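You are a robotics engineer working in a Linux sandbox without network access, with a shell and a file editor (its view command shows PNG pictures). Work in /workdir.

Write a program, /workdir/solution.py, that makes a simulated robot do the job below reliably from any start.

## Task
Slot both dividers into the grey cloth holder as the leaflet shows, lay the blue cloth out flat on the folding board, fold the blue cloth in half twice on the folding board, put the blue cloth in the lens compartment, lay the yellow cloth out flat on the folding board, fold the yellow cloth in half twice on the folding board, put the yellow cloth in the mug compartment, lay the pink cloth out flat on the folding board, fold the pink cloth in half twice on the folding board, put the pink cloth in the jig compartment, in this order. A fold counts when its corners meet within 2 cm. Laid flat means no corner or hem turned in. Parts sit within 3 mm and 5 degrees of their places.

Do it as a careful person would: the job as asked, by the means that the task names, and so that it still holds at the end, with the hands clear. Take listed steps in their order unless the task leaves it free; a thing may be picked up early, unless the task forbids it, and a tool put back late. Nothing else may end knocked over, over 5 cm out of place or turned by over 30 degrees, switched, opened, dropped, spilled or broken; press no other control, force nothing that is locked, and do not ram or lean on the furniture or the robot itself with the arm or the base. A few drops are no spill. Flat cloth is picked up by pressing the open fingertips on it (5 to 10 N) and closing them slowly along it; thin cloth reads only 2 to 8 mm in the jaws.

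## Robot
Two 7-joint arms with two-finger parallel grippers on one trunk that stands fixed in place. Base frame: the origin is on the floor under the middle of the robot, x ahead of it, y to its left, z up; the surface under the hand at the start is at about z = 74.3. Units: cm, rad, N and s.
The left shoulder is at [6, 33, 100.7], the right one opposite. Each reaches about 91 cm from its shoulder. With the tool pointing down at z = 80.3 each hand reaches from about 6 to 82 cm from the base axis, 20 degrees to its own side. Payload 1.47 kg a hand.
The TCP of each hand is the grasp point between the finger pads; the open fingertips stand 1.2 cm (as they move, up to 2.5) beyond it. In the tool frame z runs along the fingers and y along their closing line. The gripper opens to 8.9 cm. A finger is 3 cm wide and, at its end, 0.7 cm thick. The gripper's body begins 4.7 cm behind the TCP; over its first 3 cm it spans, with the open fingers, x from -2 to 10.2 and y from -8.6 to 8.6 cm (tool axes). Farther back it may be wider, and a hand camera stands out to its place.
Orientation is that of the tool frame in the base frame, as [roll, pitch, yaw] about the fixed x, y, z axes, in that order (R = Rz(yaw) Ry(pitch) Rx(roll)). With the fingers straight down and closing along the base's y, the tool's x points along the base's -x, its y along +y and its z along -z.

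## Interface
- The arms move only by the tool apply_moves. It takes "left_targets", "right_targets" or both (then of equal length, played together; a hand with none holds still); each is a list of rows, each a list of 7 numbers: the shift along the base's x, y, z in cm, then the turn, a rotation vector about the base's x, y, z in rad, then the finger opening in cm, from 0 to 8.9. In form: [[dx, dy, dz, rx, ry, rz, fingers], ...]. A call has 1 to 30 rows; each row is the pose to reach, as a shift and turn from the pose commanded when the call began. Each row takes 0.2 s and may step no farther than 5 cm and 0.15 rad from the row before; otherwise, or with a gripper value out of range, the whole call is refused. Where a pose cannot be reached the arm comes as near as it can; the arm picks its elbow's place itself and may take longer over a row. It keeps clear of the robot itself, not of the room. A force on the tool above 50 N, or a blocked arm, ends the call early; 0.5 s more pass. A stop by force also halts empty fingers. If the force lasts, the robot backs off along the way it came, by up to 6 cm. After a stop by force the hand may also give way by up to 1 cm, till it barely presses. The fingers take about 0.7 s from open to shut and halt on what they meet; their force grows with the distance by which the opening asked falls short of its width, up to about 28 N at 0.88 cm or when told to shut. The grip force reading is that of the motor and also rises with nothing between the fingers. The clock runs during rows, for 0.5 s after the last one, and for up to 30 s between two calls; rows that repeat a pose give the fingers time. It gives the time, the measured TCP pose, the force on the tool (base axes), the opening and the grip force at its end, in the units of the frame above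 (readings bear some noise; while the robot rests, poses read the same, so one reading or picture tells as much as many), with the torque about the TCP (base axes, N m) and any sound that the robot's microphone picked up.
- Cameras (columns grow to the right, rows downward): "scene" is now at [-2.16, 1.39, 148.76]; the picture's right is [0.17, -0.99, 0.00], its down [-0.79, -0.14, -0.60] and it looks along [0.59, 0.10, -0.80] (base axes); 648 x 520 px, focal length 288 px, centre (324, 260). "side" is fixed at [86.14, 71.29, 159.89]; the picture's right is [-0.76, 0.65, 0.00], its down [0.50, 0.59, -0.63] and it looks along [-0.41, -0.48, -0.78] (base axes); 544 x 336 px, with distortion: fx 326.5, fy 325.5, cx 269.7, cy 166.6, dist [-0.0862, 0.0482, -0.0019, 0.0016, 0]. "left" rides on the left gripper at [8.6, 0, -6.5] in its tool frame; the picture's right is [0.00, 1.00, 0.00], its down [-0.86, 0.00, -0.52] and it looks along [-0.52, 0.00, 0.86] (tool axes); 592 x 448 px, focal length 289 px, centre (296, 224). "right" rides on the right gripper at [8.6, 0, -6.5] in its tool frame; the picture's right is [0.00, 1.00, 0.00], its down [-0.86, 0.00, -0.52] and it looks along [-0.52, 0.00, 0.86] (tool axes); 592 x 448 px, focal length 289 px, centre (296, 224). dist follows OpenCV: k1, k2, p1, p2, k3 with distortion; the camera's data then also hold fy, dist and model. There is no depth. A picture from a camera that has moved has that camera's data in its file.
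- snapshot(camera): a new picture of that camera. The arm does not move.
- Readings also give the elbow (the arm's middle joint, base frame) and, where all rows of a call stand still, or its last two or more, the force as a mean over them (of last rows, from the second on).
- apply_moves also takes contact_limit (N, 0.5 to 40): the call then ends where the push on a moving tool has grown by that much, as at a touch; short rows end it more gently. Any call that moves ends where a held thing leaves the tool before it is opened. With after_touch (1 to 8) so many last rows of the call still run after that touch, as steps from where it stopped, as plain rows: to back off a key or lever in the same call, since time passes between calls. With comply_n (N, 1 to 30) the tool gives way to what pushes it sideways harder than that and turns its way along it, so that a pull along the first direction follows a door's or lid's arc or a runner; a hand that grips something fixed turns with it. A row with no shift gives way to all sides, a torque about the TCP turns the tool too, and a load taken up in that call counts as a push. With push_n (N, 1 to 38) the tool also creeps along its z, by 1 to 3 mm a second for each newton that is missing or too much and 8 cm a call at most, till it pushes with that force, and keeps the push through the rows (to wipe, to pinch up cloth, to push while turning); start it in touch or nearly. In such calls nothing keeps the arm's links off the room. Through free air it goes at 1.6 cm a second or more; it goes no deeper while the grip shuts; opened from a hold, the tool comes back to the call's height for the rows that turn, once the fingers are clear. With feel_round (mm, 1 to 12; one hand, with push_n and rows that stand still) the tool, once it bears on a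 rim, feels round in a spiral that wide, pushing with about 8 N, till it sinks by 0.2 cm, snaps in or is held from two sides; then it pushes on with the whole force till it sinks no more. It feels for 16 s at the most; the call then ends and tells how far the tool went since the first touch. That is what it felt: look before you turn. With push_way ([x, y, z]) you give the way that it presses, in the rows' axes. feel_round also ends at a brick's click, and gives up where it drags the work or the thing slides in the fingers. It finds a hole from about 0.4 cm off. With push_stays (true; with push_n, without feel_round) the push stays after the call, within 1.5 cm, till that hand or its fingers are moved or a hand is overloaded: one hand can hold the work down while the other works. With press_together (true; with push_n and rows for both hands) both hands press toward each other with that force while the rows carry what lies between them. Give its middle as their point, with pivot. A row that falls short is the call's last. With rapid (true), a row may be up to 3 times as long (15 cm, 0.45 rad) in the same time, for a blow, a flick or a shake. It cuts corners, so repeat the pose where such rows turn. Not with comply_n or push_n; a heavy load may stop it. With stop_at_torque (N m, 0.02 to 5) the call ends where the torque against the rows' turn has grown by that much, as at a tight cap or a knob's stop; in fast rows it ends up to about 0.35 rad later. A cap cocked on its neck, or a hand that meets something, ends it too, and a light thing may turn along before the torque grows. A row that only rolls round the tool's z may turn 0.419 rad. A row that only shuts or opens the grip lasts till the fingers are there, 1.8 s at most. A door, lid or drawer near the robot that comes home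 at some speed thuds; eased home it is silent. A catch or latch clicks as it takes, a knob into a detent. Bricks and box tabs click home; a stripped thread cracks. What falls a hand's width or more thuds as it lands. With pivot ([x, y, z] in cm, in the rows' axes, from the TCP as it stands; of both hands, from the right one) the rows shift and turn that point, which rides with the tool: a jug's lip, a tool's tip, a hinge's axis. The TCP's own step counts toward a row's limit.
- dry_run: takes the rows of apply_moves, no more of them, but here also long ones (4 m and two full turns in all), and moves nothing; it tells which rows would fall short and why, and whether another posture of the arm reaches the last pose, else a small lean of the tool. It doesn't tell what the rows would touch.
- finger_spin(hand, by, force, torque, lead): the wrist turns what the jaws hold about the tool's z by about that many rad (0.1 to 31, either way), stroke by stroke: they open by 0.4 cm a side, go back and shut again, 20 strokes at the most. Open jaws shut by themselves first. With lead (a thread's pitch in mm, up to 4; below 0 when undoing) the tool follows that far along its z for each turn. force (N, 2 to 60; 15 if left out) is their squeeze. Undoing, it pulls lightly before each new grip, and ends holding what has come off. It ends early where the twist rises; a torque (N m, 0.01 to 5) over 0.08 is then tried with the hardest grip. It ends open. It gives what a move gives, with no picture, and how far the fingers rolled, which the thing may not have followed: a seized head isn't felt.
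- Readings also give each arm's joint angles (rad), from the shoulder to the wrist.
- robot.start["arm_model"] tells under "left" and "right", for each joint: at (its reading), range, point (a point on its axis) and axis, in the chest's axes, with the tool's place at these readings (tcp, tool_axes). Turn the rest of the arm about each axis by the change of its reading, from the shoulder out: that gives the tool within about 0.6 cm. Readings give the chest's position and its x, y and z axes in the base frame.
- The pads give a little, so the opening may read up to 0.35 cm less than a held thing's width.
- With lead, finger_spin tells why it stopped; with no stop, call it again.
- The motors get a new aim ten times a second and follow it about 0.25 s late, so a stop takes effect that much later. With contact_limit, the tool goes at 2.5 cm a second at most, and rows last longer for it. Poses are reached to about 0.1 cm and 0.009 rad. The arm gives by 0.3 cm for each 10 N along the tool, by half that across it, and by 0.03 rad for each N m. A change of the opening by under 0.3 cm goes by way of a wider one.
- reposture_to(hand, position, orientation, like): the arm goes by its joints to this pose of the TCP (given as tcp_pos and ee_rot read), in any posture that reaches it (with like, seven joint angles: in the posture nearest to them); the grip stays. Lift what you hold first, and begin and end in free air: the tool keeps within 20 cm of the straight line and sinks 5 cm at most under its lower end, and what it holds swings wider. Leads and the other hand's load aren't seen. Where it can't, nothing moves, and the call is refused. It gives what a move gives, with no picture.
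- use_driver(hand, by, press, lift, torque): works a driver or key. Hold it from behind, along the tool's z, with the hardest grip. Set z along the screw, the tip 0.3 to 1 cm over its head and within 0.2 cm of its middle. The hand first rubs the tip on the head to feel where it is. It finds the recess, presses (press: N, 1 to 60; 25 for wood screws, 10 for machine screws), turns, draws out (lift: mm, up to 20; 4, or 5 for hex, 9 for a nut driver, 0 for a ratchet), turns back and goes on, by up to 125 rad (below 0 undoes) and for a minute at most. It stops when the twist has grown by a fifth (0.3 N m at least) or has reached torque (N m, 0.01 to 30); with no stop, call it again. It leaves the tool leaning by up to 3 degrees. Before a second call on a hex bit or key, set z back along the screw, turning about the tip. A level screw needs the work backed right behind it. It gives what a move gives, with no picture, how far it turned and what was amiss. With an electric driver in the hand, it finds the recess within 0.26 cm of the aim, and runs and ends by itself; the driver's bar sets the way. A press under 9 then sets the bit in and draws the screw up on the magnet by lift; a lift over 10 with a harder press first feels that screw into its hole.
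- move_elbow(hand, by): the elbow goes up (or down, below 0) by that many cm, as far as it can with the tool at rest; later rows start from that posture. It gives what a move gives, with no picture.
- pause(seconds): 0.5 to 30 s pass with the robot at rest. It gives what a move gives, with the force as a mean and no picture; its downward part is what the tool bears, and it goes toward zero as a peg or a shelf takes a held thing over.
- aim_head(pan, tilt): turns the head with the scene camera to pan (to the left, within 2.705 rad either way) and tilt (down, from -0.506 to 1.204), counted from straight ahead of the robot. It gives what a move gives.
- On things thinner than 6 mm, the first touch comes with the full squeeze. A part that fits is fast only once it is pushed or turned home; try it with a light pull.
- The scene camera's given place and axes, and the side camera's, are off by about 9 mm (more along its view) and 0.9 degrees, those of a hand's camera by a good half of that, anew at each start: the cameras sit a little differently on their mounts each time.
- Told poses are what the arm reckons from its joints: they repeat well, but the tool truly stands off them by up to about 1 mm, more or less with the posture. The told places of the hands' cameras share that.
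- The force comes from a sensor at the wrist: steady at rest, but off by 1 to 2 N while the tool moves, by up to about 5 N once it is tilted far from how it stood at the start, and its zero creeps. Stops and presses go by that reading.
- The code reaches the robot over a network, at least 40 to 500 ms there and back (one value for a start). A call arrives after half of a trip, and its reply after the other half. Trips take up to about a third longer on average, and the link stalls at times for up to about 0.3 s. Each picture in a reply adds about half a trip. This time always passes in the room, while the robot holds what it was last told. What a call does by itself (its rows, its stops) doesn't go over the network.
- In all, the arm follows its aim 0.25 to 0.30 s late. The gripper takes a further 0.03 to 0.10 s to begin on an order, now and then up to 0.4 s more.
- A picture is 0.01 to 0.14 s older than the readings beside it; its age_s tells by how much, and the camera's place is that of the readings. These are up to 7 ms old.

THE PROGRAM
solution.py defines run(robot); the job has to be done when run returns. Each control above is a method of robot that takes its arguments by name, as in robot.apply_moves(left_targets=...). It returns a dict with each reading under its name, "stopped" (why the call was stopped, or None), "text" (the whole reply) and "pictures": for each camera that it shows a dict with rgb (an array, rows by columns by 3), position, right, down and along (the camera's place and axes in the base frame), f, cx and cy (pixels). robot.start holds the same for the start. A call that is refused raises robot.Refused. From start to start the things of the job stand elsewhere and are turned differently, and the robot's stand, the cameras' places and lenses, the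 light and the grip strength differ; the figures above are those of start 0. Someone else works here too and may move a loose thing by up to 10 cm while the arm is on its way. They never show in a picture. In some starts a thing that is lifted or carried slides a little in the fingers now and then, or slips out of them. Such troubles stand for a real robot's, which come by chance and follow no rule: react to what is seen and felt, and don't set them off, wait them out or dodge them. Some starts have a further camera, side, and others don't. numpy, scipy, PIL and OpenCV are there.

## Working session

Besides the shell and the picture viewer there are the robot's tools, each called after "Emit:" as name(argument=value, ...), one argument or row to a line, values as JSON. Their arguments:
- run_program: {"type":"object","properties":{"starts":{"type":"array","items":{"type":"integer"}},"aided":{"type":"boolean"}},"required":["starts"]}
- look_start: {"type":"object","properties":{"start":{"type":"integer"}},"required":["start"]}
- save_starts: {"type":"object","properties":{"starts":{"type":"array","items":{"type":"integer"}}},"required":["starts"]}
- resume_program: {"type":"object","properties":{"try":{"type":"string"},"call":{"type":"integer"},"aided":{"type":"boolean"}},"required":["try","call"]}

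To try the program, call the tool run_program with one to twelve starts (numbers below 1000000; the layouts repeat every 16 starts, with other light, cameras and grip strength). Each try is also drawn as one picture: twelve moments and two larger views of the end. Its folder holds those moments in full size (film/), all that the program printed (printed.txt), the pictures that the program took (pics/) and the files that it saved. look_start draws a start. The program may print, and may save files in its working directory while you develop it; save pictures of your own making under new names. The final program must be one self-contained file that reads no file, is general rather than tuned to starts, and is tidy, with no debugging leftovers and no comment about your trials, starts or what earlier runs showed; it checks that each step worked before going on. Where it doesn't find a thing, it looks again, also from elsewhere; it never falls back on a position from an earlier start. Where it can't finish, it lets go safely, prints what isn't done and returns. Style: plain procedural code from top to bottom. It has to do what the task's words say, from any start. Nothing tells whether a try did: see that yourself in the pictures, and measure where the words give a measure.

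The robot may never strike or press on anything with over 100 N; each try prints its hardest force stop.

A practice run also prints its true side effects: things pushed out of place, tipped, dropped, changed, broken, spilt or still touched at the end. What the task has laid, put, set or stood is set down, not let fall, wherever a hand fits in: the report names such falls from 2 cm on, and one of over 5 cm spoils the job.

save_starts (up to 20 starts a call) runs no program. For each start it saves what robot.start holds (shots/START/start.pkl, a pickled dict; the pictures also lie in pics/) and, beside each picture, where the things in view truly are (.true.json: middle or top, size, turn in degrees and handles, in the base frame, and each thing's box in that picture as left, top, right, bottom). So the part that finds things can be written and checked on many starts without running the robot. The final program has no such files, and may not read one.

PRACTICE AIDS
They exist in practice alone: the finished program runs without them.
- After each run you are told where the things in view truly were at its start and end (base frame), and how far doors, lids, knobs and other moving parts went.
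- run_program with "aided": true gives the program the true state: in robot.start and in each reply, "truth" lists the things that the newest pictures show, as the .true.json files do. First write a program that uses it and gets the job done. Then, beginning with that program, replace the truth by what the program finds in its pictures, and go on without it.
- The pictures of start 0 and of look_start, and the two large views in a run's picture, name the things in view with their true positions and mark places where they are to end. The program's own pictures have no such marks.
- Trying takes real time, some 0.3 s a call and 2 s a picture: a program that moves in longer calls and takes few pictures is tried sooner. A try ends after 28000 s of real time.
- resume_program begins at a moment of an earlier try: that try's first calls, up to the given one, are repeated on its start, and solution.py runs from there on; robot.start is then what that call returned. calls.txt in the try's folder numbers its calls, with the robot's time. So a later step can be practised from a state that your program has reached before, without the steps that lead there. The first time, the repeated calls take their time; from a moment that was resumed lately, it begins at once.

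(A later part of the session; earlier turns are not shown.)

View /workdir/view/all_scene0.png

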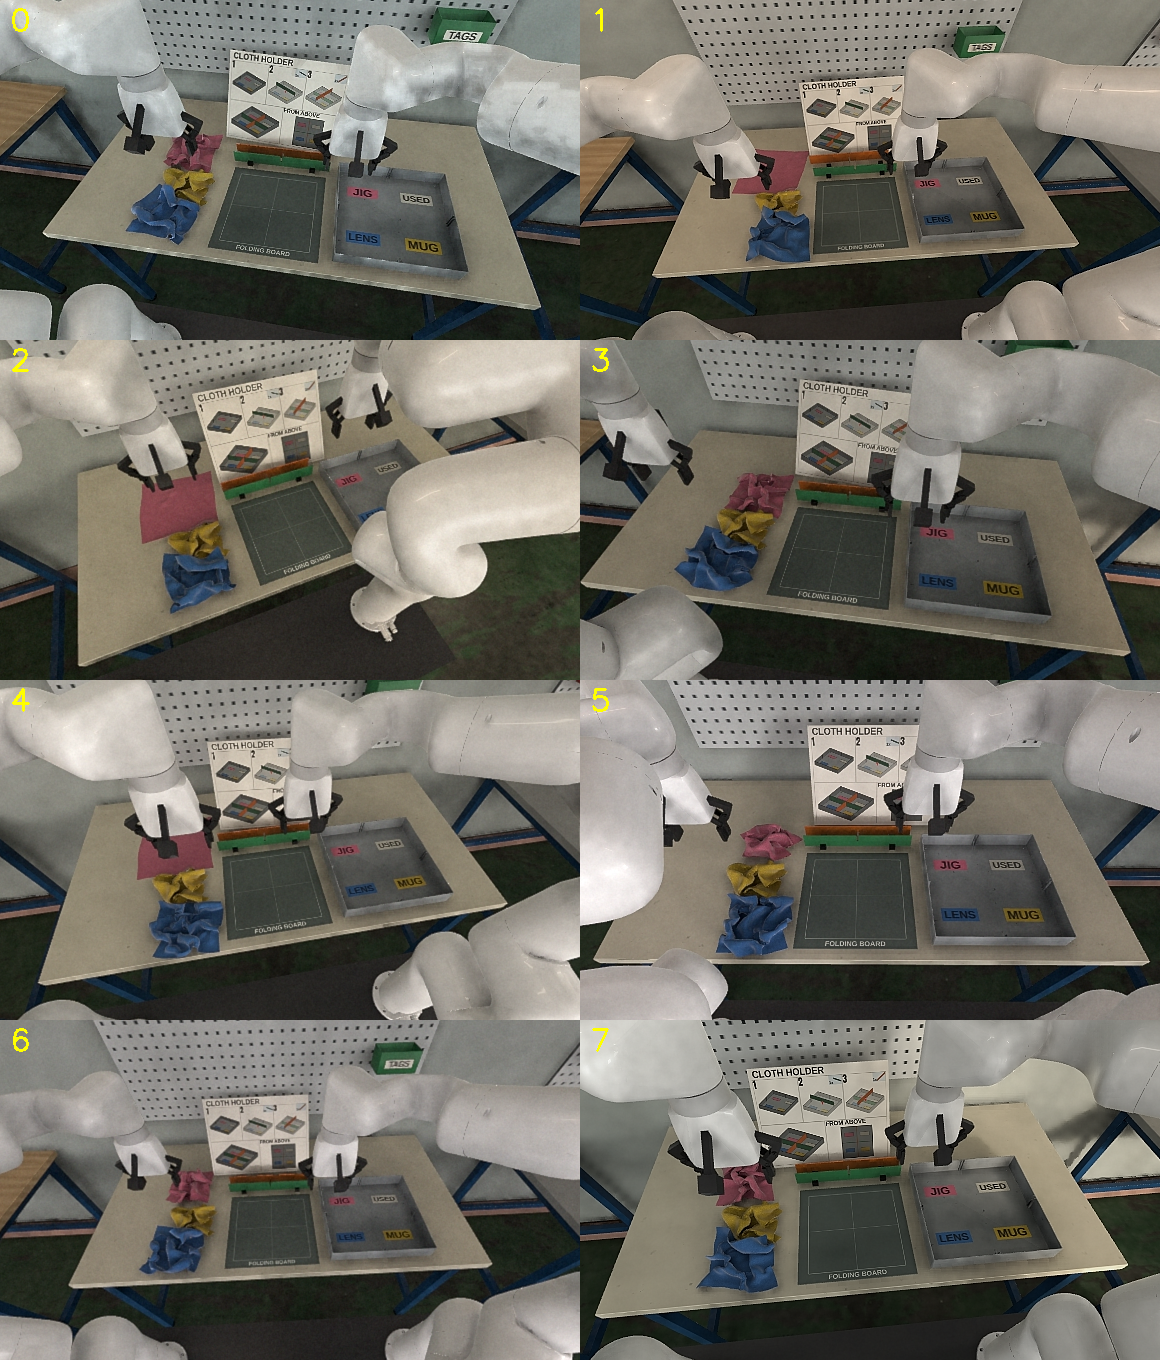

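View /workdir/view/all_scene1.png

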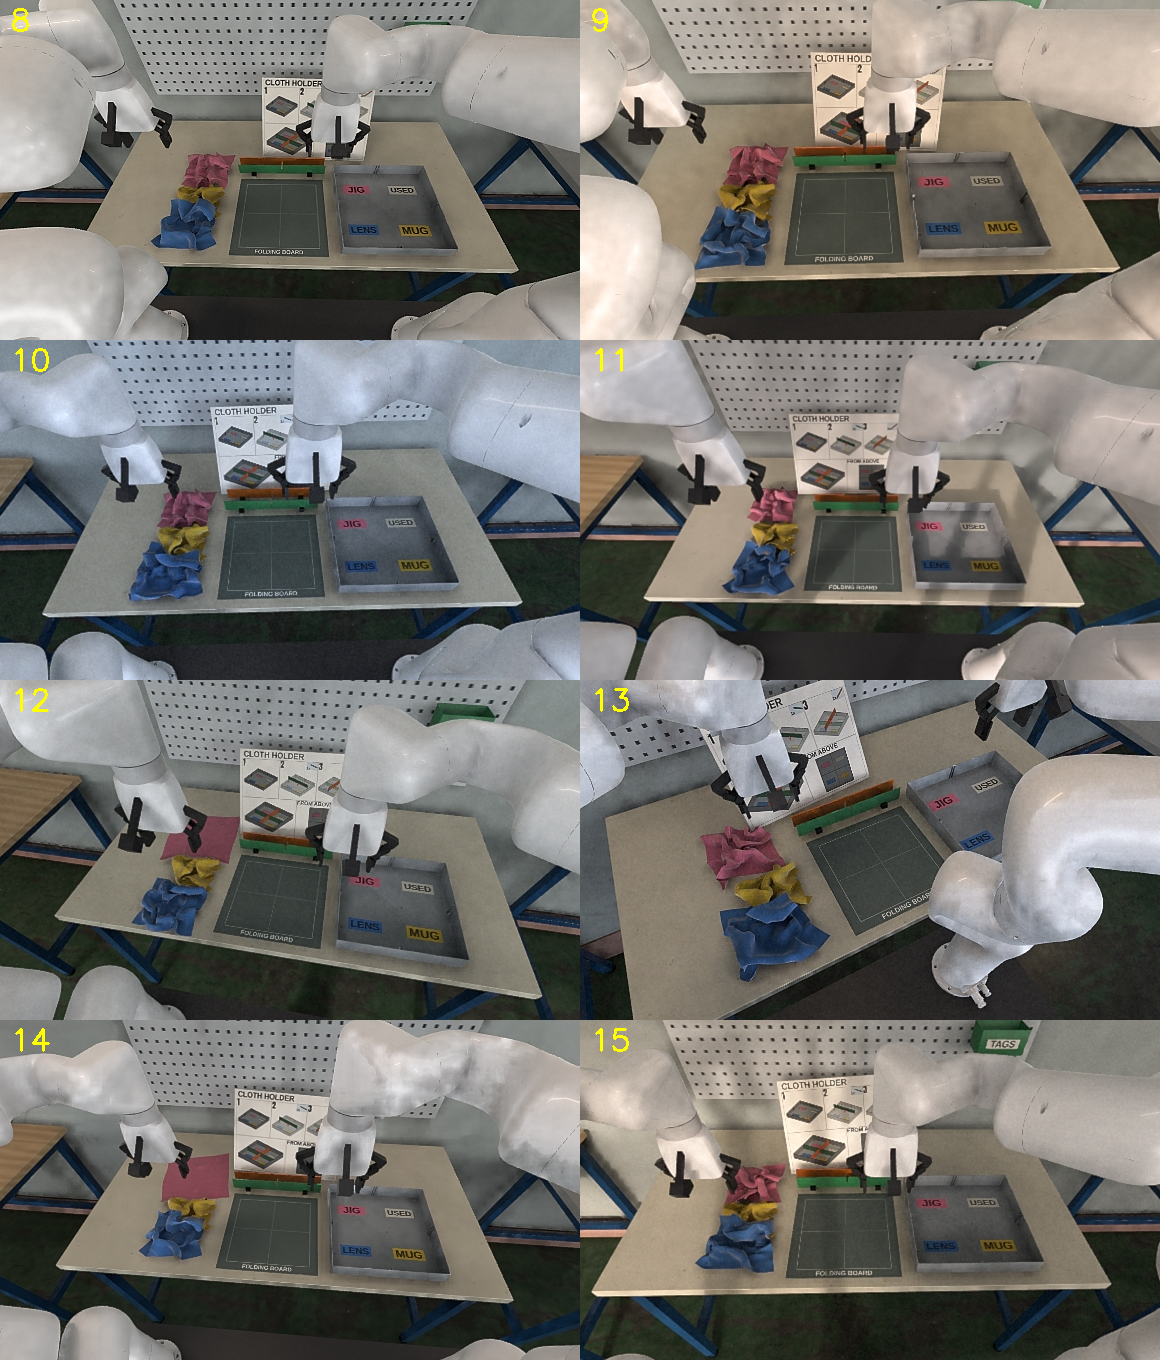

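```bash
cd /workdir; python3 - <<'E'
import pickle,numpy as np
for i in range(16):
    s=pickle.load(open(f'shots/{i}/start.pkl','rb'))
    print(i,s['left_tcp_pos'],s['right_tcp_pos'],s['left_ee_rot'],s['right_ee_rot'],s['head pan, tilt'],s['chest position'],{k:(v['f'],v['rgb'].shape[:2]) for k,v in s['pictures'].items()})
    print('    ',s['left_joint angles'],s['right_joint angles'])
E
python3 -c "import mujoco; print(mujoco.__version__)"
cat > solution.py <<'E'
import numpy as np, time
from scipy.spatial.transform import Rotation as Rot

DOWN = np.diag([-1.0, 1.0, -1.0])

def run(robot):
    st = robot.start
    cmd = {h: [np.array(st[h + "_tcp_pos"]), Rot.from_euler("xyz", st[h + "_ee_rot"]).as_matrix(), 8.9] for h in ("left", "right")}
    def move(**goals):
        n = 1
        d = {}
        for h, (p, R, g) in goals.items():
            dp = np.array(p) - cmd[h][0]
            rv = Rot.from_matrix(R @ cmd[h][1].T).as_rotvec()
            n = max(n, int(np.ceil(np.linalg.norm(dp) / 4.5)), int(np.ceil(np.linalg.norm(rv) / 0.14)))
            d[h] = dp, rv, g
        t = time.time()
        r = robot.apply_moves(**{h + "_targets": [list(dp * k / n) + list(rv * k / n) + [g] for k in range(1, n + 1)] for h, (dp, rv, g) in d.items()})
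        for h, (p, R, g) in goals.items():
            cmd[h] = [np.array(p, float), R, g]
        print("real", time.time() - t, "rows", n, list(r.keys()), list(r["pictures"].keys()))
        print(r["text"])
        return r
    def ori(yaw=0, pitch=0):
        return Rot.from_euler("z", yaw).as_matrix() @ Rot.from_euler("y", pitch).as_matrix() @ DOWN
    move(left=([55, 10, 97], ori(0, -0.5), 8.9), right=([50, -24, 105], ori(0, 0.3), 8.9))
    t = time.time()
    r = robot.snapshot(camera="left"); print(time.time() - t, r["text"])
    robot.snapshot(camera="right")
    robot.snapshot(camera="scene")
    move(left=([60, 13.5, 84], ori(0, -0.3), 8.9), right=([64, -23.5, 86], ori(0, 0.1), 8.9))
    robot.snapshot(camera="left")
    robot.snapshot(camera="right")
    move(left=([66, 8, 95], ori(0, -0.7), 8.9), right=([52.5, -33, 86], ori(-1.57, 0.1), 8.9))
    robot.snapshot(camera="left")
    robot.snapshot(camera="right")
    move(left=([45, 45, 92], ori(0, 0.3), 0), right=([45, -40, 100], ori(0, 0), 0))
    robot.snapshot(camera="left")
    robot.snapshot(camera="scene")
    robot.snapshot(camera="side")
E
```

```text
0 [41.08, 32.96, 106.5] [45.95, -5.7, 101.79] [-3.14, 0.0, -3.142] [3.141, 0.0, -3.142] [0.171, 0.929] [-0.0, 0.01, 100.71] {'scene': (288.2, (520, 648)), 'right': (289.3, (448, 592)), 'left': (289.3, (448, 592)), 'side': (326.5, (336, 544))}
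     [1.084, -0.691, -0.771, 2.152, -0.459, 1.527, -2.679] [0.534, 0.019, 0.066, 1.873, -0.002, 1.25, -2.541]
1 [38.8, 25.27, 105.07] [43.72, -15.39, 102.55] [-3.142, 0.0, -3.138] [-3.141, 0.002, 3.141] [-0.077, 0.929] [-0.01, 0.02, 100.71] {'scene': (249.2, (520, 648)), 'right': (289.3, (448, 592)), 'left': (289.3, (448, 592)), 'side': (416.0, (336, 544))}
     [0.609, -0.511, -0.295, 2.257, -0.145, 1.381, -2.761] [1.45, -0.353, -0.883, 2.087, -0.283, 1.295, -2.463]
2 [45.86, 6.32, 102.62] [44.09, -39.95, 104.93] [-3.14, 0.001, 3.141] [-3.142, 0.0, 3.141] [-0.384, 1.038] [0.01, -0.01, 100.7] {'scene': (263.1, (520, 648)), 'right': (289.3, (448, 592)), 'left': (289.3, (448, 592)), 'side': (416.0, (336, 544))}
     [0.51, 0.002, 0.08, 1.868, 0.0, 1.269, -2.552] [-1.061, -0.44, 0.721, 2.112, 0.291, 1.377, 2.695]
3 [44.3, 47.78, 103.57] [38.82, -5.02, 105.89] [-3.141, 0.0, 3.141] [-3.141, 0.0, -3.142] [0.131, 0.922] [-0.01, -0.01, 100.68] {'scene': (317.3, (520, 648)), 'right': (289.3, (448, 592)), 'left': (289.3, (448, 592)), 'side': (370.6, (336, 544))}
     [-0.874, -0.26, 0.449, 2.086, 0.115, 1.293, 2.672] [0.632, -0.164, 0.068, 1.953, 0.01, 1.353, -2.445]
4 [37.25, 12.12, 107.74] [43.9, -14.63, 102.2] [-3.141, -0.002, 3.14] [3.14, 0.002, -3.14] [-0.159, 0.988] [0.01, -0.0, 100.67] {'scene': (267.7, (520, 648)), 'right': (289.3, (448, 592)), 'left': (289.3, (448, 592)), 'side': (260.4, (336, 544))}
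     [1.066, -0.38, -0.387, 2.068, -0.141, 1.429, -2.419] [1.454, -0.325, -0.885, 2.082, -0.26, 1.278, -2.471]
5 [41.32, 33.8, 103.87] [44.89, -11.25, 102.82] [-3.141, 0.0, 3.14] [-3.141, 0.0, -3.142] [-0.016, 0.963] [0.0, 0.01, 100.7] {'scene': (305.8, (520, 648)), 'right': (289.3, (448, 592)), 'left': (289.3, (448, 592)), 'side': (399.2, (336, 544))}
     [-1.033, -0.651, 0.764, 2.225, 0.438, 1.435, 2.695] [0.586, -0.112, -0.073, 1.988, -0.009, 1.265, -2.625]
6 [49.02, 33.7, 100.78] [44.25, -13.56, 102.11] [-3.141, 0.002, -3.14] [3.141, 0.0, -3.141] [-0.028, 0.93] [-0.02, -0.01, 100.71] {'scene': (248.6, (520, 648)), 'right': (289.3, (448, 592)), 'left': (289.3, (448, 592)), 'side': (416.0, (336, 544))}
     [1.297, -0.44, -1.131, 2.075, -0.414, 1.288, -2.815] [0.948, -0.183, -0.44, 2.063, -0.082, 1.246, -2.602]
7 [34.96, 17.64, 110.44] [42.93, -17.32, 104.18] [3.14, 0.001, 3.142] [-3.14, -0.003, 3.14] [-0.098, 0.974] [0.01, 0.02, 100.69] {'scene': (304.1, (520, 648)), 'right': (289.3, (448, 592)), 'left': (289.3, (448, 592)), 'side': (309.5, (336, 544))}
     [0.918, -0.531, -0.307, 2.112, -0.157, 1.541, -2.485] [1.436, -0.436, -0.859, 2.084, -0.332, 1.368, -2.442]
8 [44.31, 35.28, 107.79] [45.29, -9.51, 104.24] [3.141, 0.0, 3.136] [-3.142, 0.0, -3.142] [0.031, 0.967] [0.02, -0.01, 100.7] {'scene': (244.0, (520, 648)), 'right': (289.3, (448, 592)), 'left': (289.3, (448, 592)), 'side': (321.5, (336, 544))}
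     [-1.077, -0.504, 0.785, 2.035, 0.349, 1.484, 2.747] [0.534, -0.073, 0.005, 1.906, 0.0, 1.309, -2.604]
9 [48.45, 39.38, 102.4] [45.76, -7.09, 102.36] [3.142, 0.0, -3.14] [-3.141, 0.002, -3.14] [-0.035, 0.965] [-0.01, -0.01, 100.69] {'scene': (294.8, (520, 648)), 'right': (289.3, (448, 592)), 'left': (289.3, (448, 592)), 'side': (318.3, (336, 544))}
     [-1.419, -0.417, 1.087, 2.039, 0.379, 1.323, 2.676] [0.485, -0.014, 0.093, 1.894, 0.002, 1.26, -2.566]
10 [44.12, 30.08, 103.97] [38.64, -6.23, 108.37] [-3.141, 0.0, -3.14] [-3.142, 0.0, 3.142] [-0.03, 0.969] [-0.01, -0.01, 100.69] {'scene': (272.9, (520, 648)), 'right': (289.3, (448, 592)), 'left': (289.3, (448, 592)), 'side': (409.8, (336, 544))}
     [1.112, -0.531, -0.826, 2.145, -0.389, 1.389, -2.709] [0.641, -0.192, 0.042, 1.911, 0.007, 1.422, -2.463]
11 [36.55, 28.46, 109.63] [38.04, -9.39, 106.58] [3.136, 0.0, 3.138] [-3.141, -0.002, 3.141] [0.007, 0.976] [0.0, 0.01, 100.7] {'scene': (243.1, (520, 648)), 'right': (289.3, (448, 592)), 'left': (289.3, (448, 592)), 'side': (416.0, (336, 544))}
     [1.408, -0.932, -0.714, 2.136, -0.569, 1.766, -2.335] [0.787, -0.278, -0.133, 2.04, -0.037, 1.377, -2.473]
12 [34.69, 30.66, 110.46] [38.97, -3.78, 106.46] [-3.14, 0.002, -3.14] [3.141, 0.0, -3.14] [0.171, 0.918] [0.01, 0.01, 100.69] {'scene': (282.5, (520, 648)), 'right': (289.3, (448, 592)), 'left': (289.3, (448, 592)), 'side': (416.0, (336, 544))}
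     [1.262, -0.942, -0.642, 2.161, -0.518, 1.782, -2.414] [0.639, -0.133, 0.08, 1.906, 0.01, 1.368, -2.426]
13 [45.45, -8.54, 103.24] [36.94, -54.59, 110.49] [-3.141, 0.0, -3.141] [3.142, 0.002, -3.141] [-0.473, 1.023] [-0.01, 0.01, 100.7] {'scene': (324.7, (520, 648)), 'right': (289.3, (448, 592)), 'left': (289.3, (448, 592)), 'side': (416.0, (336, 544))}
     [0.777, 0.337, 0.044, 1.421, -0.016, 1.386, -2.321] [-0.977, -0.353, 0.293, 1.983, 0.101, 1.497, 2.435]
14 [46.36, 34.43, 102.93] [38.5, -7.08, 109.54] [3.142, 0.0, -3.14] [3.141, 0.002, -3.14] [0.112, 0.93] [-0.0, 0.01, 100.68] {'scene': (263.3, (520, 648)), 'right': (289.3, (448, 592)), 'left': (289.3, (448, 592)), 'side': (416.0, (336, 544))}
     [1.141, -0.506, -0.965, 2.103, -0.421, 1.363, -2.808] [0.695, -0.209, -0.017, 1.895, -0.003, 1.456, -2.466]
15 [47.54, 32.39, 100.94] [45.78, -6.66, 102.82] [-3.142, 0.0, -3.14] [-3.141, 0.0, -3.14] [-0.01, 0.878] [-0.01, -0.02, 100.71] {'scene': (312.4, (520, 648)), 'right': (289.3, (448, 592)), 'left': (289.3, (448, 592)), 'side': (289.4, (336, 544))}
     [1.204, -0.442, -1.019, 2.121, -0.389, 1.286, -2.796] [0.517, -0.005, 0.068, 1.871, 0.0, 1.276, -2.557]
3.10.0
```

Emit:
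run_program(
  starts=[0],
  aided=true,
)

```text
start 0: the program ran to its end; ended at 13 s after 14 calls; force stops 0; side effects: none; picture: runs/002_start0/film.png
truly, at the start (base frame, cm): green divider middle [69.0, 13.5, 76.6], turned -90.0 degrees; orange divider middle [73.0, 13.5, 76.6], turned -90.0 degrees; blue cloth middle [42.8, 45.5, 75.4], its own corners [[47.9, 37.5, 75.8], [54.5, 53.0, 74.2], [35.3, 55.5, 74.1], [33.3, 38.0, 74.4]], 47% lying open; folding board top [50.0, 13.5, 74.3], turned 90.0 degrees; lens compartment top [43.9, -14.9, 74.4], turned 90.0 degrees; yellow cloth middle [54.8, 43.5, 75.5], its own corners [[49.5, 34.4, 74.1], [58.7, 34.6, 74.1], [60.0, 50.8, 74.1], [49.6, 49.2, 74.1]], 31% lying open; mug compartment top [43.9, -32.1, 74.4], turned 90.0 degrees; pink cloth middle [71.1, 47.4, 75.2], its own corners [[81.6, 38.5, 74.7], [78.9, 58.6, 74.1], [64.4, 56.0, 74.1], [61.1, 38.3, 74.1]], 51% lying open; jig compartment top [61.1, -14.9, 74.4], turned 90.0 degrees
truly, at the end (base frame, cm): green divider middle [69.0, 13.5, 76.6], turned -90.0 degrees; orange divider middle [73.0, 13.5, 76.6], turned -90.0 degrees; blue cloth middle [42.8, 45.5, 75.4], its own corners [[47.9, 37.5, 75.8], [54.5, 53.0, 74.2], [35.3, 55.5, 74.1], [33.3, 38.0, 74.4]], 47% lying open; folding board top [50.0, 13.5, 74.3], turned 90.0 degrees; lens compartment top [43.9, -14.9, 74.4], turned 90.0 degrees; yellow cloth middle [54.8, 43.5, 75.5], its own corners [[49.5, 34.4, 74.1], [58.7, 34.6, 74.1], [60.0, 50.8, 74.1], [49.6, 49.2, 74.1]], 31% lying open; mug compartment top [43.9, -32.1, 74.4], turned 90.0 degrees; pink cloth middle [71.1, 47.4, 75.2], its own corners [[81.6, 38.5, 74.7], [78.9, 58.6, 74.1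], [64.4, 56.0, 74.1], [61.1, 38.3, 74.1]], 51% lying open; jig compartment top [61.1, -14.9, 74.4], turned 90.0 degrees
rque', 'right_opening', 'right_grasp_force', 'right_joint angles', 'right_elbow', "left joints allow a turn about the tool's z of", "right joints allow a turn about the tool's z of", 'chest position', 'chest axes', 'head pan, tilt', 'truth', 'pictures'] []
time: 8.1
left_tcp_pos: [66.01, 7.88, 95.01]
left_ee_rot: [-3.136, 0.696, -3.14]
left_wrist_force: [-0.3, 0.4, 0.3]
left_ft_torque: [-0.02, -0.01, -0.03]
left_opening: 8.88
left_grasp_force: 0.1
left_joint angles: [1.21, 0.428, -0.834, 1.998, -0.054, 0.218, -2.567]
left_elbow: [15.1, 20.0, 125.88]
right_tcp_pos: [52.48, -33.03, 86.07]
right_ee_rot: [3.138, -0.099, 1.571]
right_wrist_force: [0.1, -0.3, 0.0]
right_ft_torque: [0.04, 0.02, 0.0]
right_opening: 8.88
right_grasp_force: 0.0
right_joint angles: [0.318, 0.14, -0.363, 2.211, 0.206, 0.812, -1.756]
right_elbow: [15.1, -31.99, 129.02]
left joints allow a turn about the tool's z of: [0.873, -6.283]
right joints allow a turn about the tool's z of: [5.411, -1.222]
chest position: [-0.0, 0.01, 100.71]
chest axes: [[1.0, -0.0001, 0.0], [0.0001, 1.0, 0.0], [0.0, 0.0, 1.0]]
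head pan, tilt: [0.171, 0.929]
real 1.6399917602539062 rows 12 ['stopped', 'text', 'time', 'left_tcp_pos', 'left_ee_rot', 'left_wrist_force', 'left_ft_torque', 'left_opening', 'left_grasp_force', 'left_joint angles', 'left_elbow', 'right_tcp_pos', 'right_ee_rot', 'right_wrist_force', 'right_ft_torque', 'right_opening', 'right_grasp_force', 'right_joint angles', 'right_elbow', "left joints allow a turn about the tool's z of", "right joints allow a turn about the tool's z of", 'chest position', 'chest axes', 'head pan, tilt', 'truth', 'pictures'] []
time: 12.4
left_tcp_pos: [45.12, 44.89, 92.07]
left_ee_rot: [-3.14, -0.295, 3.14]
left_wrist_force: [0.3, -0.1, -0.1]
left_ft_torque: [0.0, 0.05, -0.02]
left_opening: 0.0
left_grasp_force: 22.7
left_joint angles: [1.574, -0.405, -1.695, 2.039, -0.429, 1.389, -3.061]
left_elbow: [11.3, 45.09, 127.4]
right_tcp_pos: [44.95, -40.02, 99.97]
right_ee_rot: [-3.14, 0.0, -3.14]
right_wrist_force: [0.7, -0.2, 0.3]
right_ft_torque: [0.04, 0.11, 0.01]
right_opening: 0.0
right_grasp_force: 22.6
right_joint angles: [0.749, -0.403, -0.808, 2.211, -0.307, 1.232, -3.056]
right_elbow: [2.6, -41.28, 129.09]
left joints allow a turn about the tool's z of: [0.524, -6.283]
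right joints allow a turn about the tool's z of: [6.283, -0.698]
chest position: [-0.0, 0.01, 100.71]
chest axes: [[1.0, 0.0, 0.0], [0.0, 1.0, 0.0], [0.0, 0.0, 1.0]]
head pan, tilt: [0.171, 0.929]
```

```bash
cd /workdir; ls -R runs; grep -E "^real|^[0-9]" runs/002_start0/printed.txt | cut -c1-200; cat runs/002_start0/calls.txt | cut -c1-200; python3 - <<'E'
import cv2,numpy as np,glob
fs=sorted(glob.glob('runs/002_start0/pics/*.png'))
print(fs)
E
```

```text
runs:
002_start0

runs/002_start0:
calls.txt
film
film.png
pics
printed.txt
solution.py

runs/002_start0/film:
00_0s.png
01_0s.png
02_3s.png
03_3s.png
04_3s.png
05_8s.png
06_8s.png
07_13s.png
08_13s.png
09_13s.png
10_13s.png
11_13s.png

runs/002_start0/pics:
000_left.json
000_left.png
000_right.json
000_right.png
000_scene.json
000_scene.png
000_side.json
000_side.png
002_left.json
002_left.png
003_right.json
003_right.png
004_scene.json
004_scene.png
006_left.json
006_left.png
007_right.json
007_right.png
010_left.json
010_left.png
011_right.json
011_right.png
013_left.json
013_left.png
014_scene.json
014_scene.png
015_side.json
015_side.png
real 0.8024721145629883 rows 7 ['stopped', 'text', 'time', 'left_tcp_pos', 'left_ee_rot', 'left_wrist_force', 'left_ft_torque', 'left_opening', 'left_grasp_force', 'left_joint angles', 'left_elbow', '
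1.1896662712097168 taken
real 0.7615470886230469 rows 6 ['stopped', 'text', 'time', 'left_tcp_pos', 'left_ee_rot', 'left_wrist_force', 'left_ft_torque', 'left_opening', 'left_grasp_force', 'left_joint angles', 'left_elbow', '
real 1.387042760848999 rows 12 ['stopped', 'text', 'time', 'left_tcp_pos', 'left_ee_rot', 'left_wrist_force', 'left_ft_torque', 'left_opening', 'left_grasp_force', 'left_joint angles', 'left_elbow', '
real 1.6399917602539062 rows 12 ['stopped', 'text', 'time', 'left_tcp_pos', 'left_ee_rot', 'left_wrist_force', 'left_ft_torque', 'left_opening', 'left_grasp_force', 'left_joint angles', 'left_elbow', 
1 2.1 s apply_moves
2 2.2 s snapshot
3 2.3 s snapshot
4 2.5 s snapshot
5 4.6 s apply_moves
6 4.7 s snapshot
7 4.9 s snapshot
8 8.1 s apply_moves
9 8.2 s snapshot
10 8.4 s snapshot
11 12.4 s apply_moves
12 12.5 s snapshot
13 12.7 s snapshot
14 12.8 s snapshot
['runs/002_start0/pics/000_left.png', 'runs/002_start0/pics/000_right.png', 'runs/002_start0/pics/000_scene.png', 'runs/002_start0/pics/000_side.png', 'runs/002_start0/pics/002_left.png', 'runs/002_start0/pics/003_right.png', 'runs/002_start0/pics/004_scene.png', 'runs/002_start0/pics/006_left.png', 'runs/002_start0/pics/007_right.png', 'runs/002_start0/pics/010_left.png', 'runs/002_start0/pics/011_right.png', 'runs/002_start0/pics/013_left.png', 'runs/002_start0/pics/014_scene.png', 'runs/002_start0/pics/015_side.png']
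```

View /workdir/runs/002_start0/film.png

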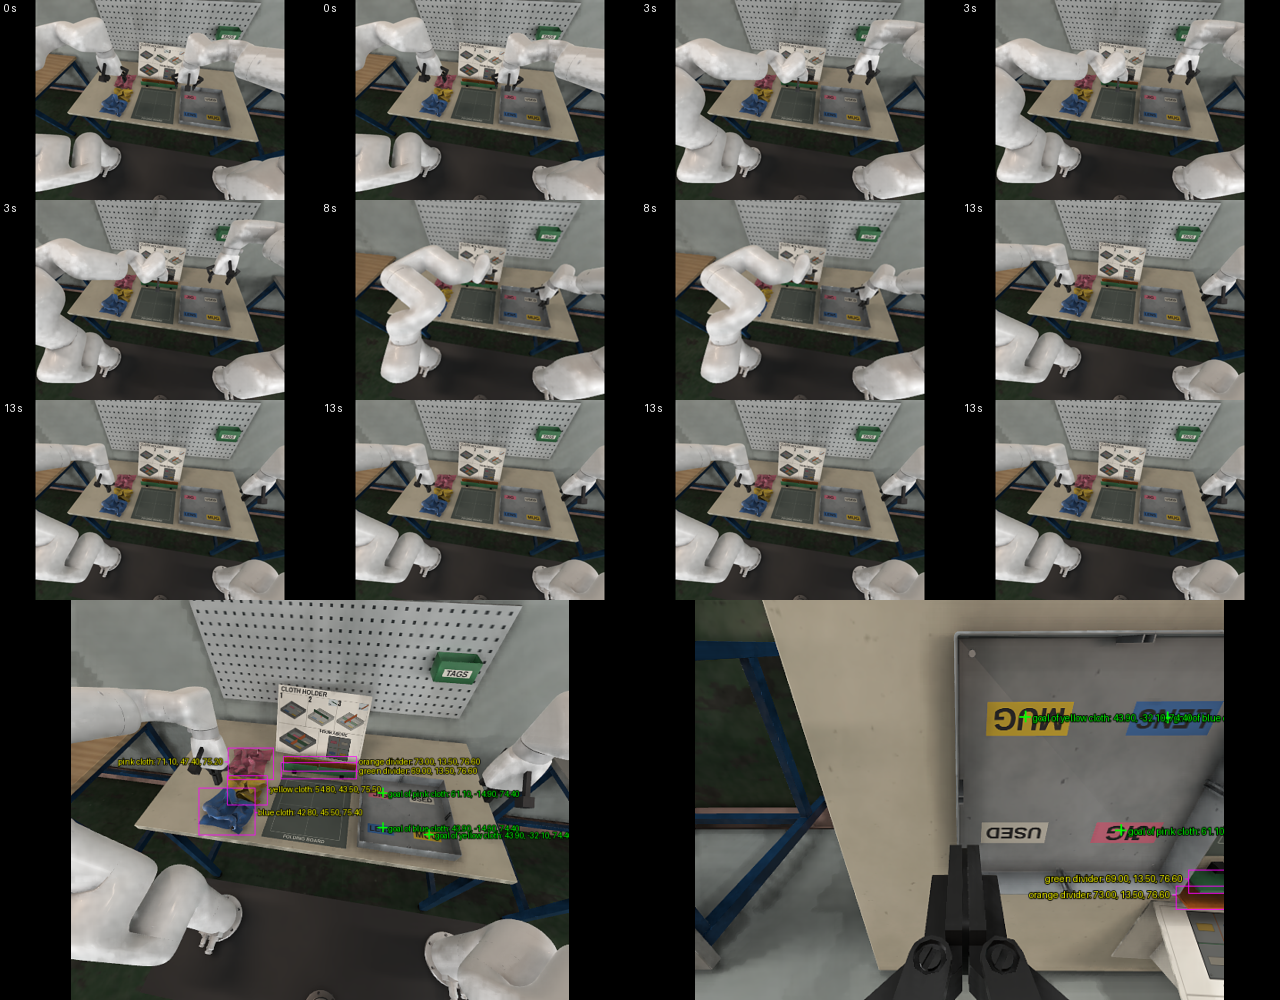

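```bash
cd /workdir; cat > mont.py <<'E'
import cv2,numpy as np,sys,os
def mont(files,out,cols=2,scale=1.0,rot=True):
    ims=[]
    for f in files:
        im=cv2.imread(f) if isinstance(f,str) else f
        if rot and isinstance(f,str) and ('_left' in f or '_right' in f): im=im[::-1,::-1].copy()
        im=cv2.resize(im,None,fx=scale,fy=scale,interpolation=cv2.INTER_CUBIC if scale>1 else cv2.INTER_AREA)
        if isinstance(f,str): cv2.putText(im,os.path.basename(f)[:-4],(5,15),0,0.5,(0,255,255),1)
        ims.append(im)
    H=max(i.shape[0] for i in ims);W=max(i.shape[1] for i in ims)
    rows=-(-len(ims)//cols)
    o=np.zeros((rows*H,cols*W,3),np.uint8)
    for k,im in enumerate(ims): o[k//cols*H:k//cols*H+im.shape[0],k%cols*W:k%cols*W+im.shape[1]]=im
    cv2.imwrite(out,o)
if __name__=='__main__':
    mont(sys.argv[4:],sys.argv[1],int(sys.argv[2]),float(sys.argv[3]))
E
P=runs/002_start0/pics; python3 mont.py view/a.png 1 1.8 $P/002_left.png $P/010_left.png; python3 mont.py view/b.png 2 1.3 $P/003_right.png $P/006_left.png $P/007_right.png $P/011_right.png $P/013_left.png $P/015_side.png
```

```text
(no output)
```

View /workdir/view/a.png

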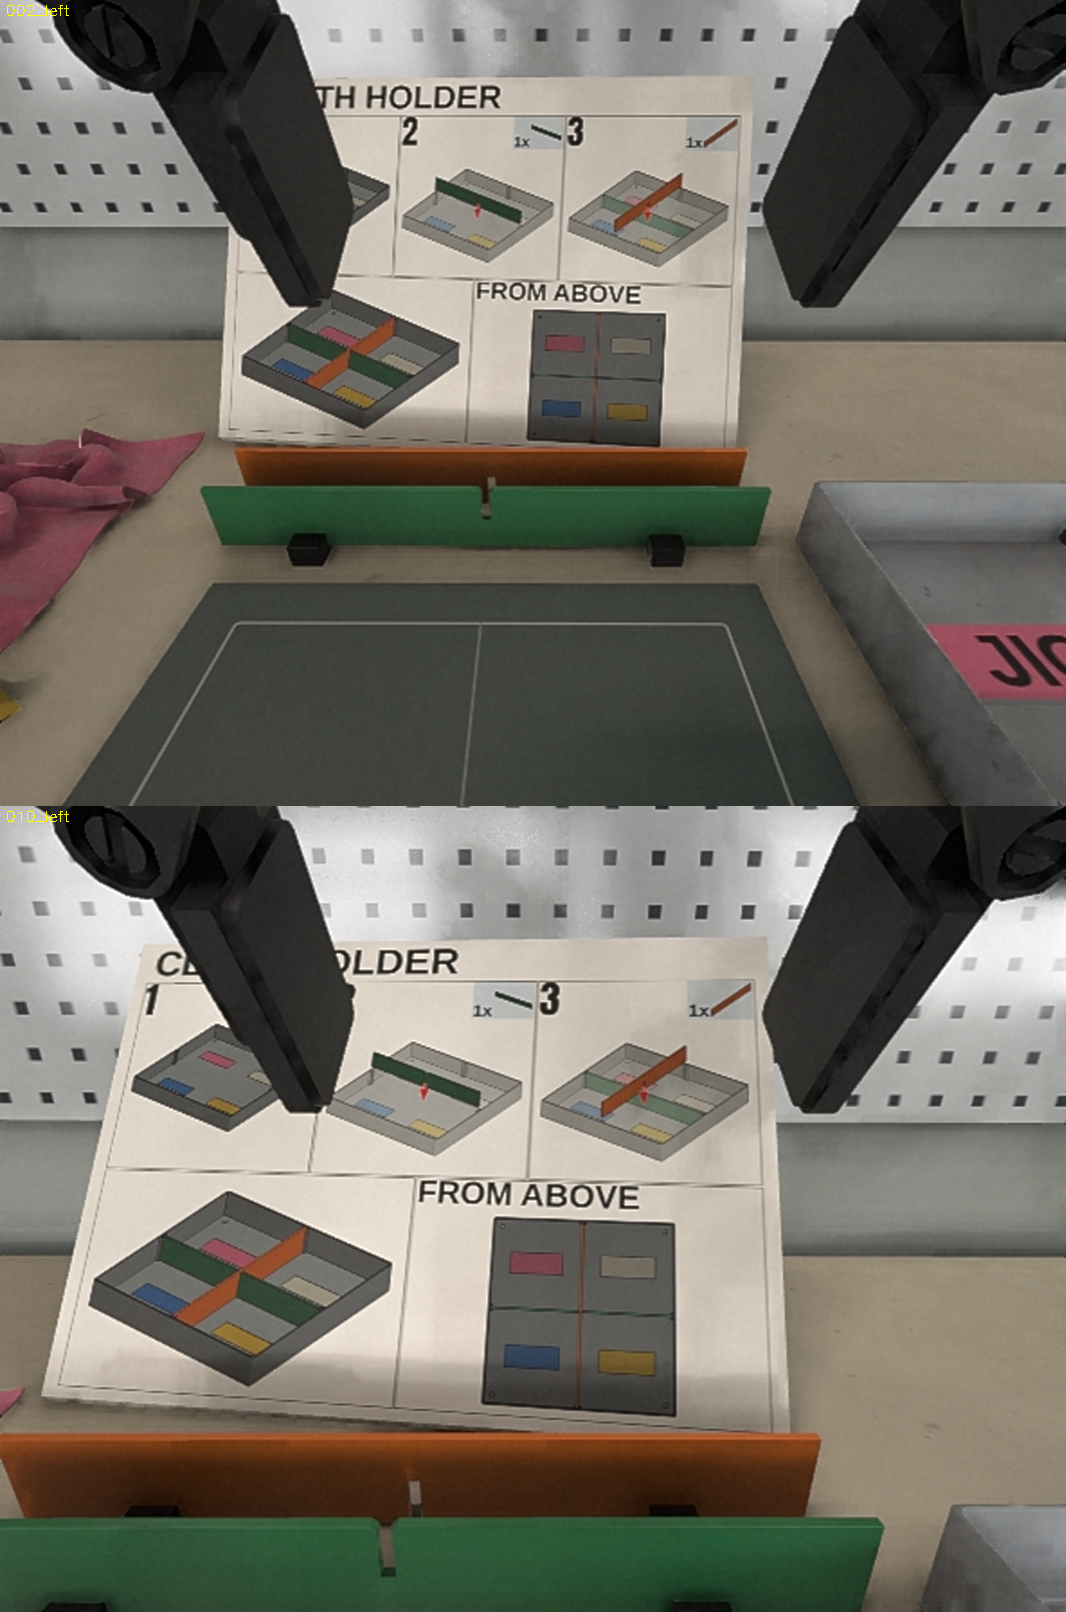

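View /workdir/view/b.png

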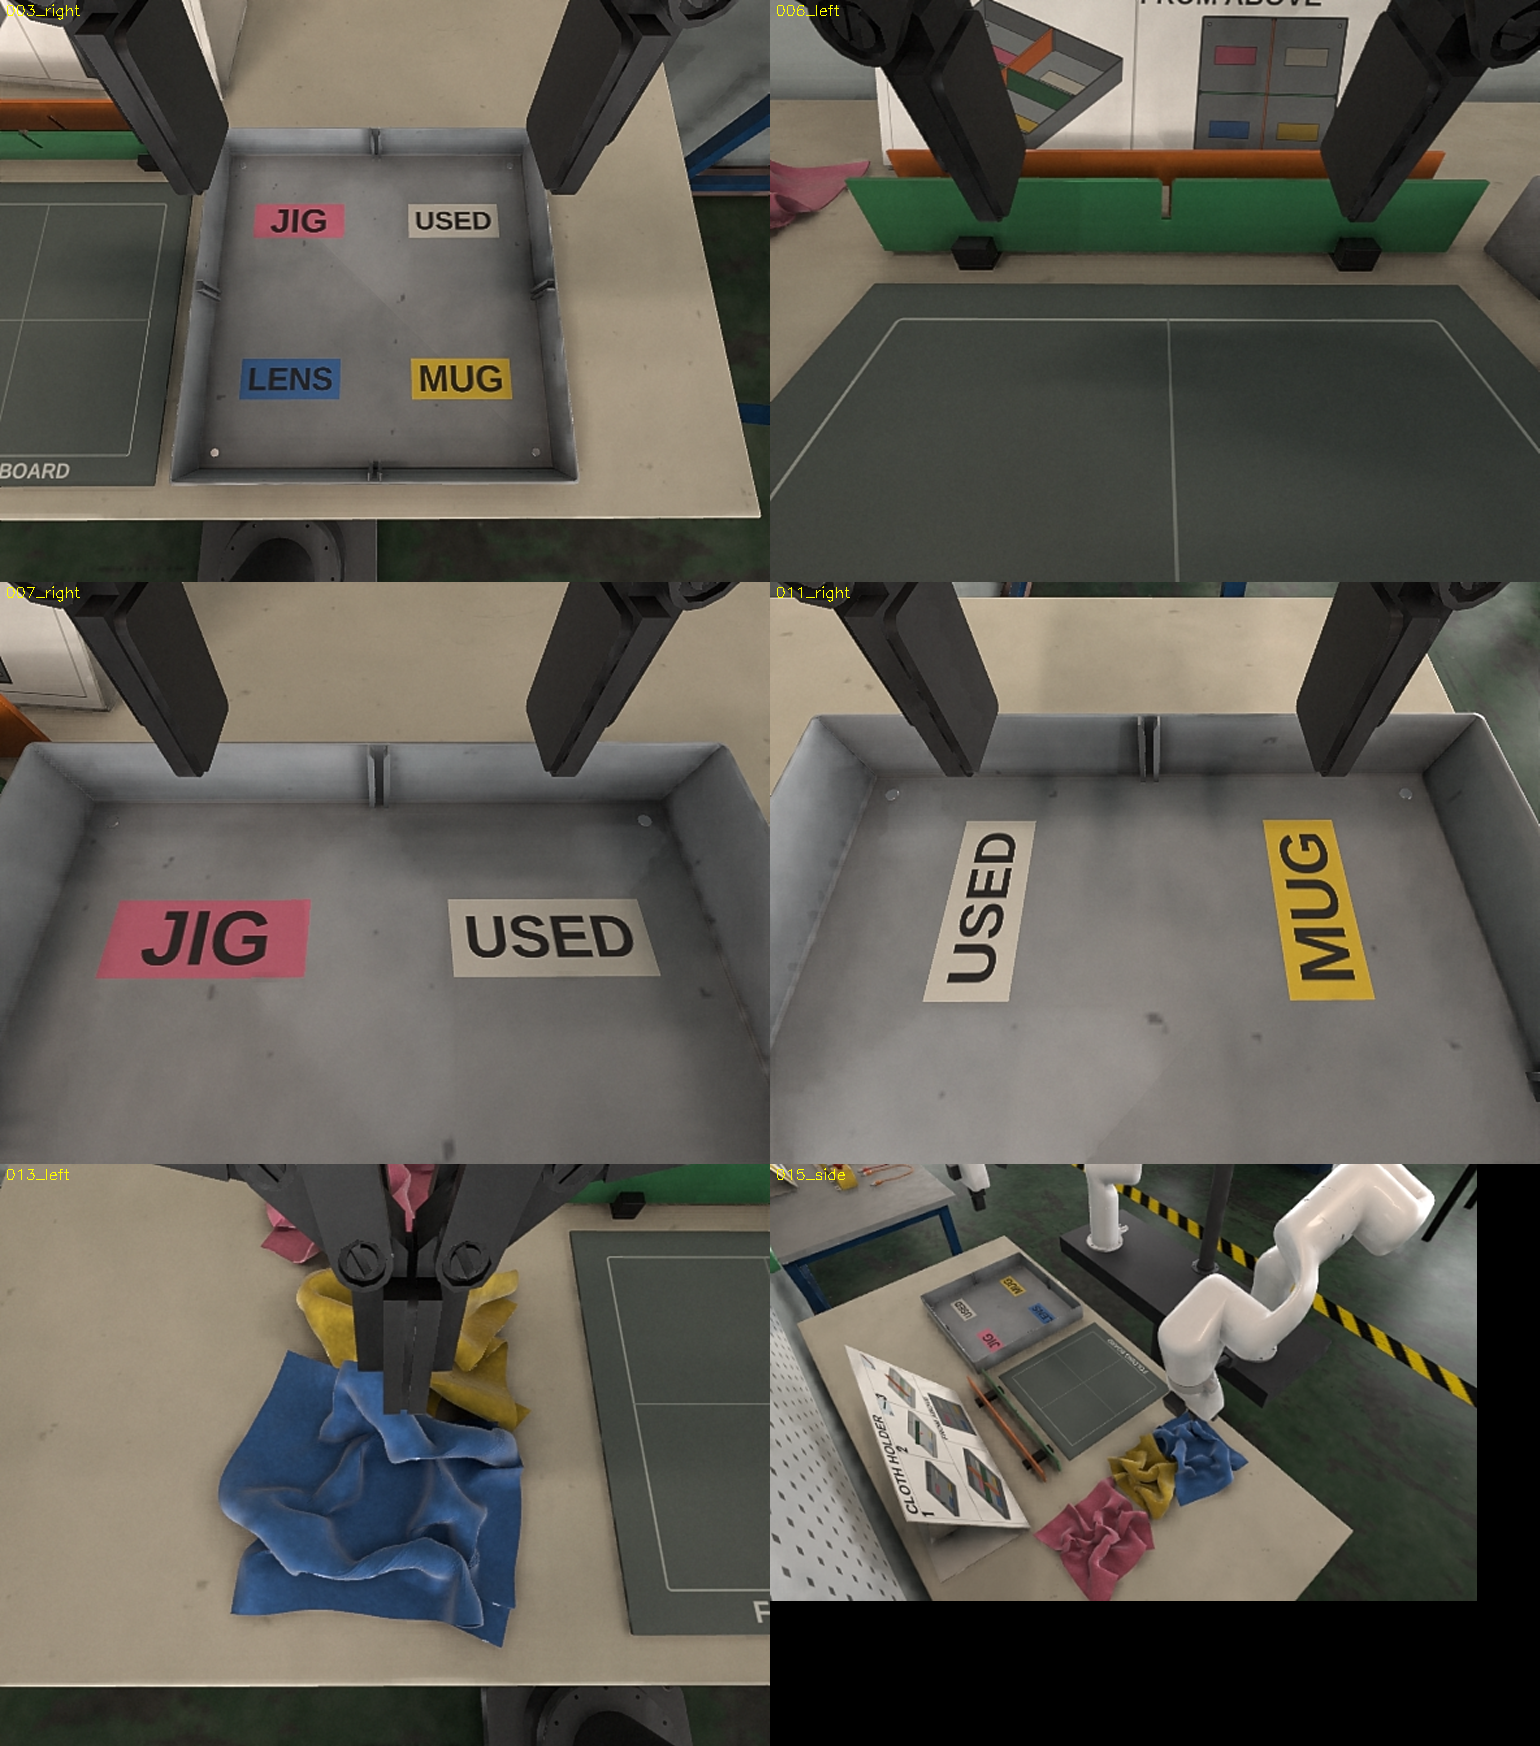

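```bash
cd /workdir; mkdir -p exp; cat > exp/base.py <<'E'
import numpy as np, time, cv2, pickle
from scipy.spatial.transform import Rotation as Rot

DOWN = np.diag([-1.0, 1.0, -1.0])
S = {}
def ori(yaw=0, pitch=0, roll=0):
    return Rot.from_euler("z", yaw).as_matrix() @ Rot.from_euler("y", pitch).as_matrix() @ Rot.from_euler("x", roll).as_matrix() @ DOWN
def init(robot):
    S["robot"] = robot; S["r"] = robot.start
    S["grip"] = {h: (0 if robot.start[h + "_grasp_force"] > 10 else min(8.9, robot.start[h + "_opening"])) for h in ("left", "right")}
def pose(h):
    r = S["r"]
    return np.array(r[h + "_tcp_pos"]), Rot.from_euler("xyz", r[h + "_ee_rot"]).as_matrix()
TIP = 2.45
def tip(h):
    p, R = pose(h); return p + R[:, 2] * TIP
def brief(tag, r, t):
    s = f"[{tag}] t={r['time']} real={time.time()-t:.1f} stop={r['stopped']}"
    for h in ("left", "right"):
        s += f" | {h[0]} tip={np.round(tip(h),2).tolist()} F={r[h+'_wrist_force']} o={r[h+'_opening']} g={r[h+'_grasp_force']}"
    extra = [l for l in r["text"].split("\n") if not l.startswith(("time", "left_", "right_", "chest", "head pan", "left joints", "right joints"))]
    print(s, extra if extra else "")
def call(tag="", **kw):
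    t = time.time()
    r = S["robot"].apply_moves(**kw); S["r"] = r
    brief(tag, r, t)
    return r
def path(tag="", step=4.5, turn=0.14, hold=0, opts={}, **ways):
    """ways: hand -> list of (tip, R, grip)"""
    rows = {h: [] for h in ways}
    base = {h: pose(h) for h in ways}
    prev = {h: (tip(h), base[h][1], S["grip"][h]) for h in ways}
    for i in range(len(next(iter(ways.values())))):
        n = 1; cur = {}
        for h in ways:
            p, R, g = ways[h][i]
            p = prev[h][0] if p is None else np.array(p, float)
            R = prev[h][1] if R is None else R
            g = prev[h][2] if g is None else g
            cur[h] = p, R, g
            a = np.linalg.norm(Rot.from_matrix(R @ prev[h][1].T).as_rotvec())
            n = max(n, int(np.ceil(np.linalg.norm(p - prev[h][0]) / step)), int(np.ceil(a / turn)))
        for h in ways:
            p, R, g = cur[h]; p0, R0, g0 = prev[h]
            rv = Rot.from_matrix(R @ R0.T).as_rotvec()
            for k in range(1, n + 1):
                Rk = Rot.from_rotvec(rv * k / n).as_matrix() @ R0
                pk = p0 + (p - p0) * k / n - Rk[:, 2] * TIP
                rows[h].append([*(pk - base[h][0]), *Rot.from_matrix(Rk @ base[h][1].T).as_rotvec(), g0 + (g - g0) * k / n])
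        prev = cur
    for h in ways:
        rows[h] += [rows[h][-1]] * hold
        S["grip"][h] = prev[h][2]
    return call(tag, **{h + "_targets": np.array(rows[h]).tolist() for h in ways}, **opts)
def move(tag="", step=4.5, turn=0.14, hold=0, opts={}, **goals):
    return path(tag, step, turn, hold, opts, **{h: [g] for h, g in goals.items()})
def snap(cam):
    r = S["robot"].snapshot(camera=cam)
    S["truth"] = r.get("truth")
    return r["pictures"][cam]
def truth(name):
    T = S.get("truth") or S["r"].get("truth")
    T = T["things"] if isinstance(T, dict) else T
    for t in T:
        if t["name"] == name: return t
def show(name):
    t = truth(name)
    print("   TRUTH", name, None if t is None else {k: t[k] for k in t if k not in ("name", "box", "corners")})
def grip(tag, n, opts={}, **w):
    rows = {}
    for h, g in w.items():
        g0 = S["grip"][h]
        rows[h + "_targets"] = [[0] * 6 + [g0 + (g - g0) * k / n] for k in range(1, n + 1)]
        S["grip"][h] = g
    return call(tag, **rows, **opts)
E
cat > exp/e1.py <<'E'
def run(robot):
    init(robot)
    snap("scene"); show("blue cloth")
    c = np.array(truth("blue cloth")["own_corners"][2])
    p = c[:2] + [1.8, -2.2]
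    R = ori(0)
    move("above", left=([*p, 78], R, 3.0), right=([45, -10, 95], ori(1.57, -0.9), 8.9))
    snap("left")
    move("down", left=([*p, 73.5], R, 3.0), opts=dict(contact_limit=4), step=1)
    snap("left")
    grip("close", 6, opts=dict(push_n=7), left=0)
    snap("left")
    move("lift", left=([*p, 80], R, 0), step=2)
    snap("left"); snap("right")
    move("lift", left=([42, 42, 115], R, 0), step=3)
    snap("right"); snap("scene"); show("blue cloth")
    move("over", left=([62, 20, 115], R, 0), right=([50, -20, 95], ori(1.57, -0.9), 8.9), step=3)
    snap("right"); snap("scene"); show("blue cloth")
    path("lay", left=[([62, 10, 107], R, 0), ([40, 24, 77], R, 0)], step=2)
    snap("right"); snap("scene"); show("blue cloth")
    grip("open", 2, left=4)
    move("up", left=([50, 13.5, 100], ori(0, 0.45), 8.9))
    snap("left"); show("blue cloth")
E
cat exp/base.py exp/e1.py > solution.py
```

```text
(no output)
```

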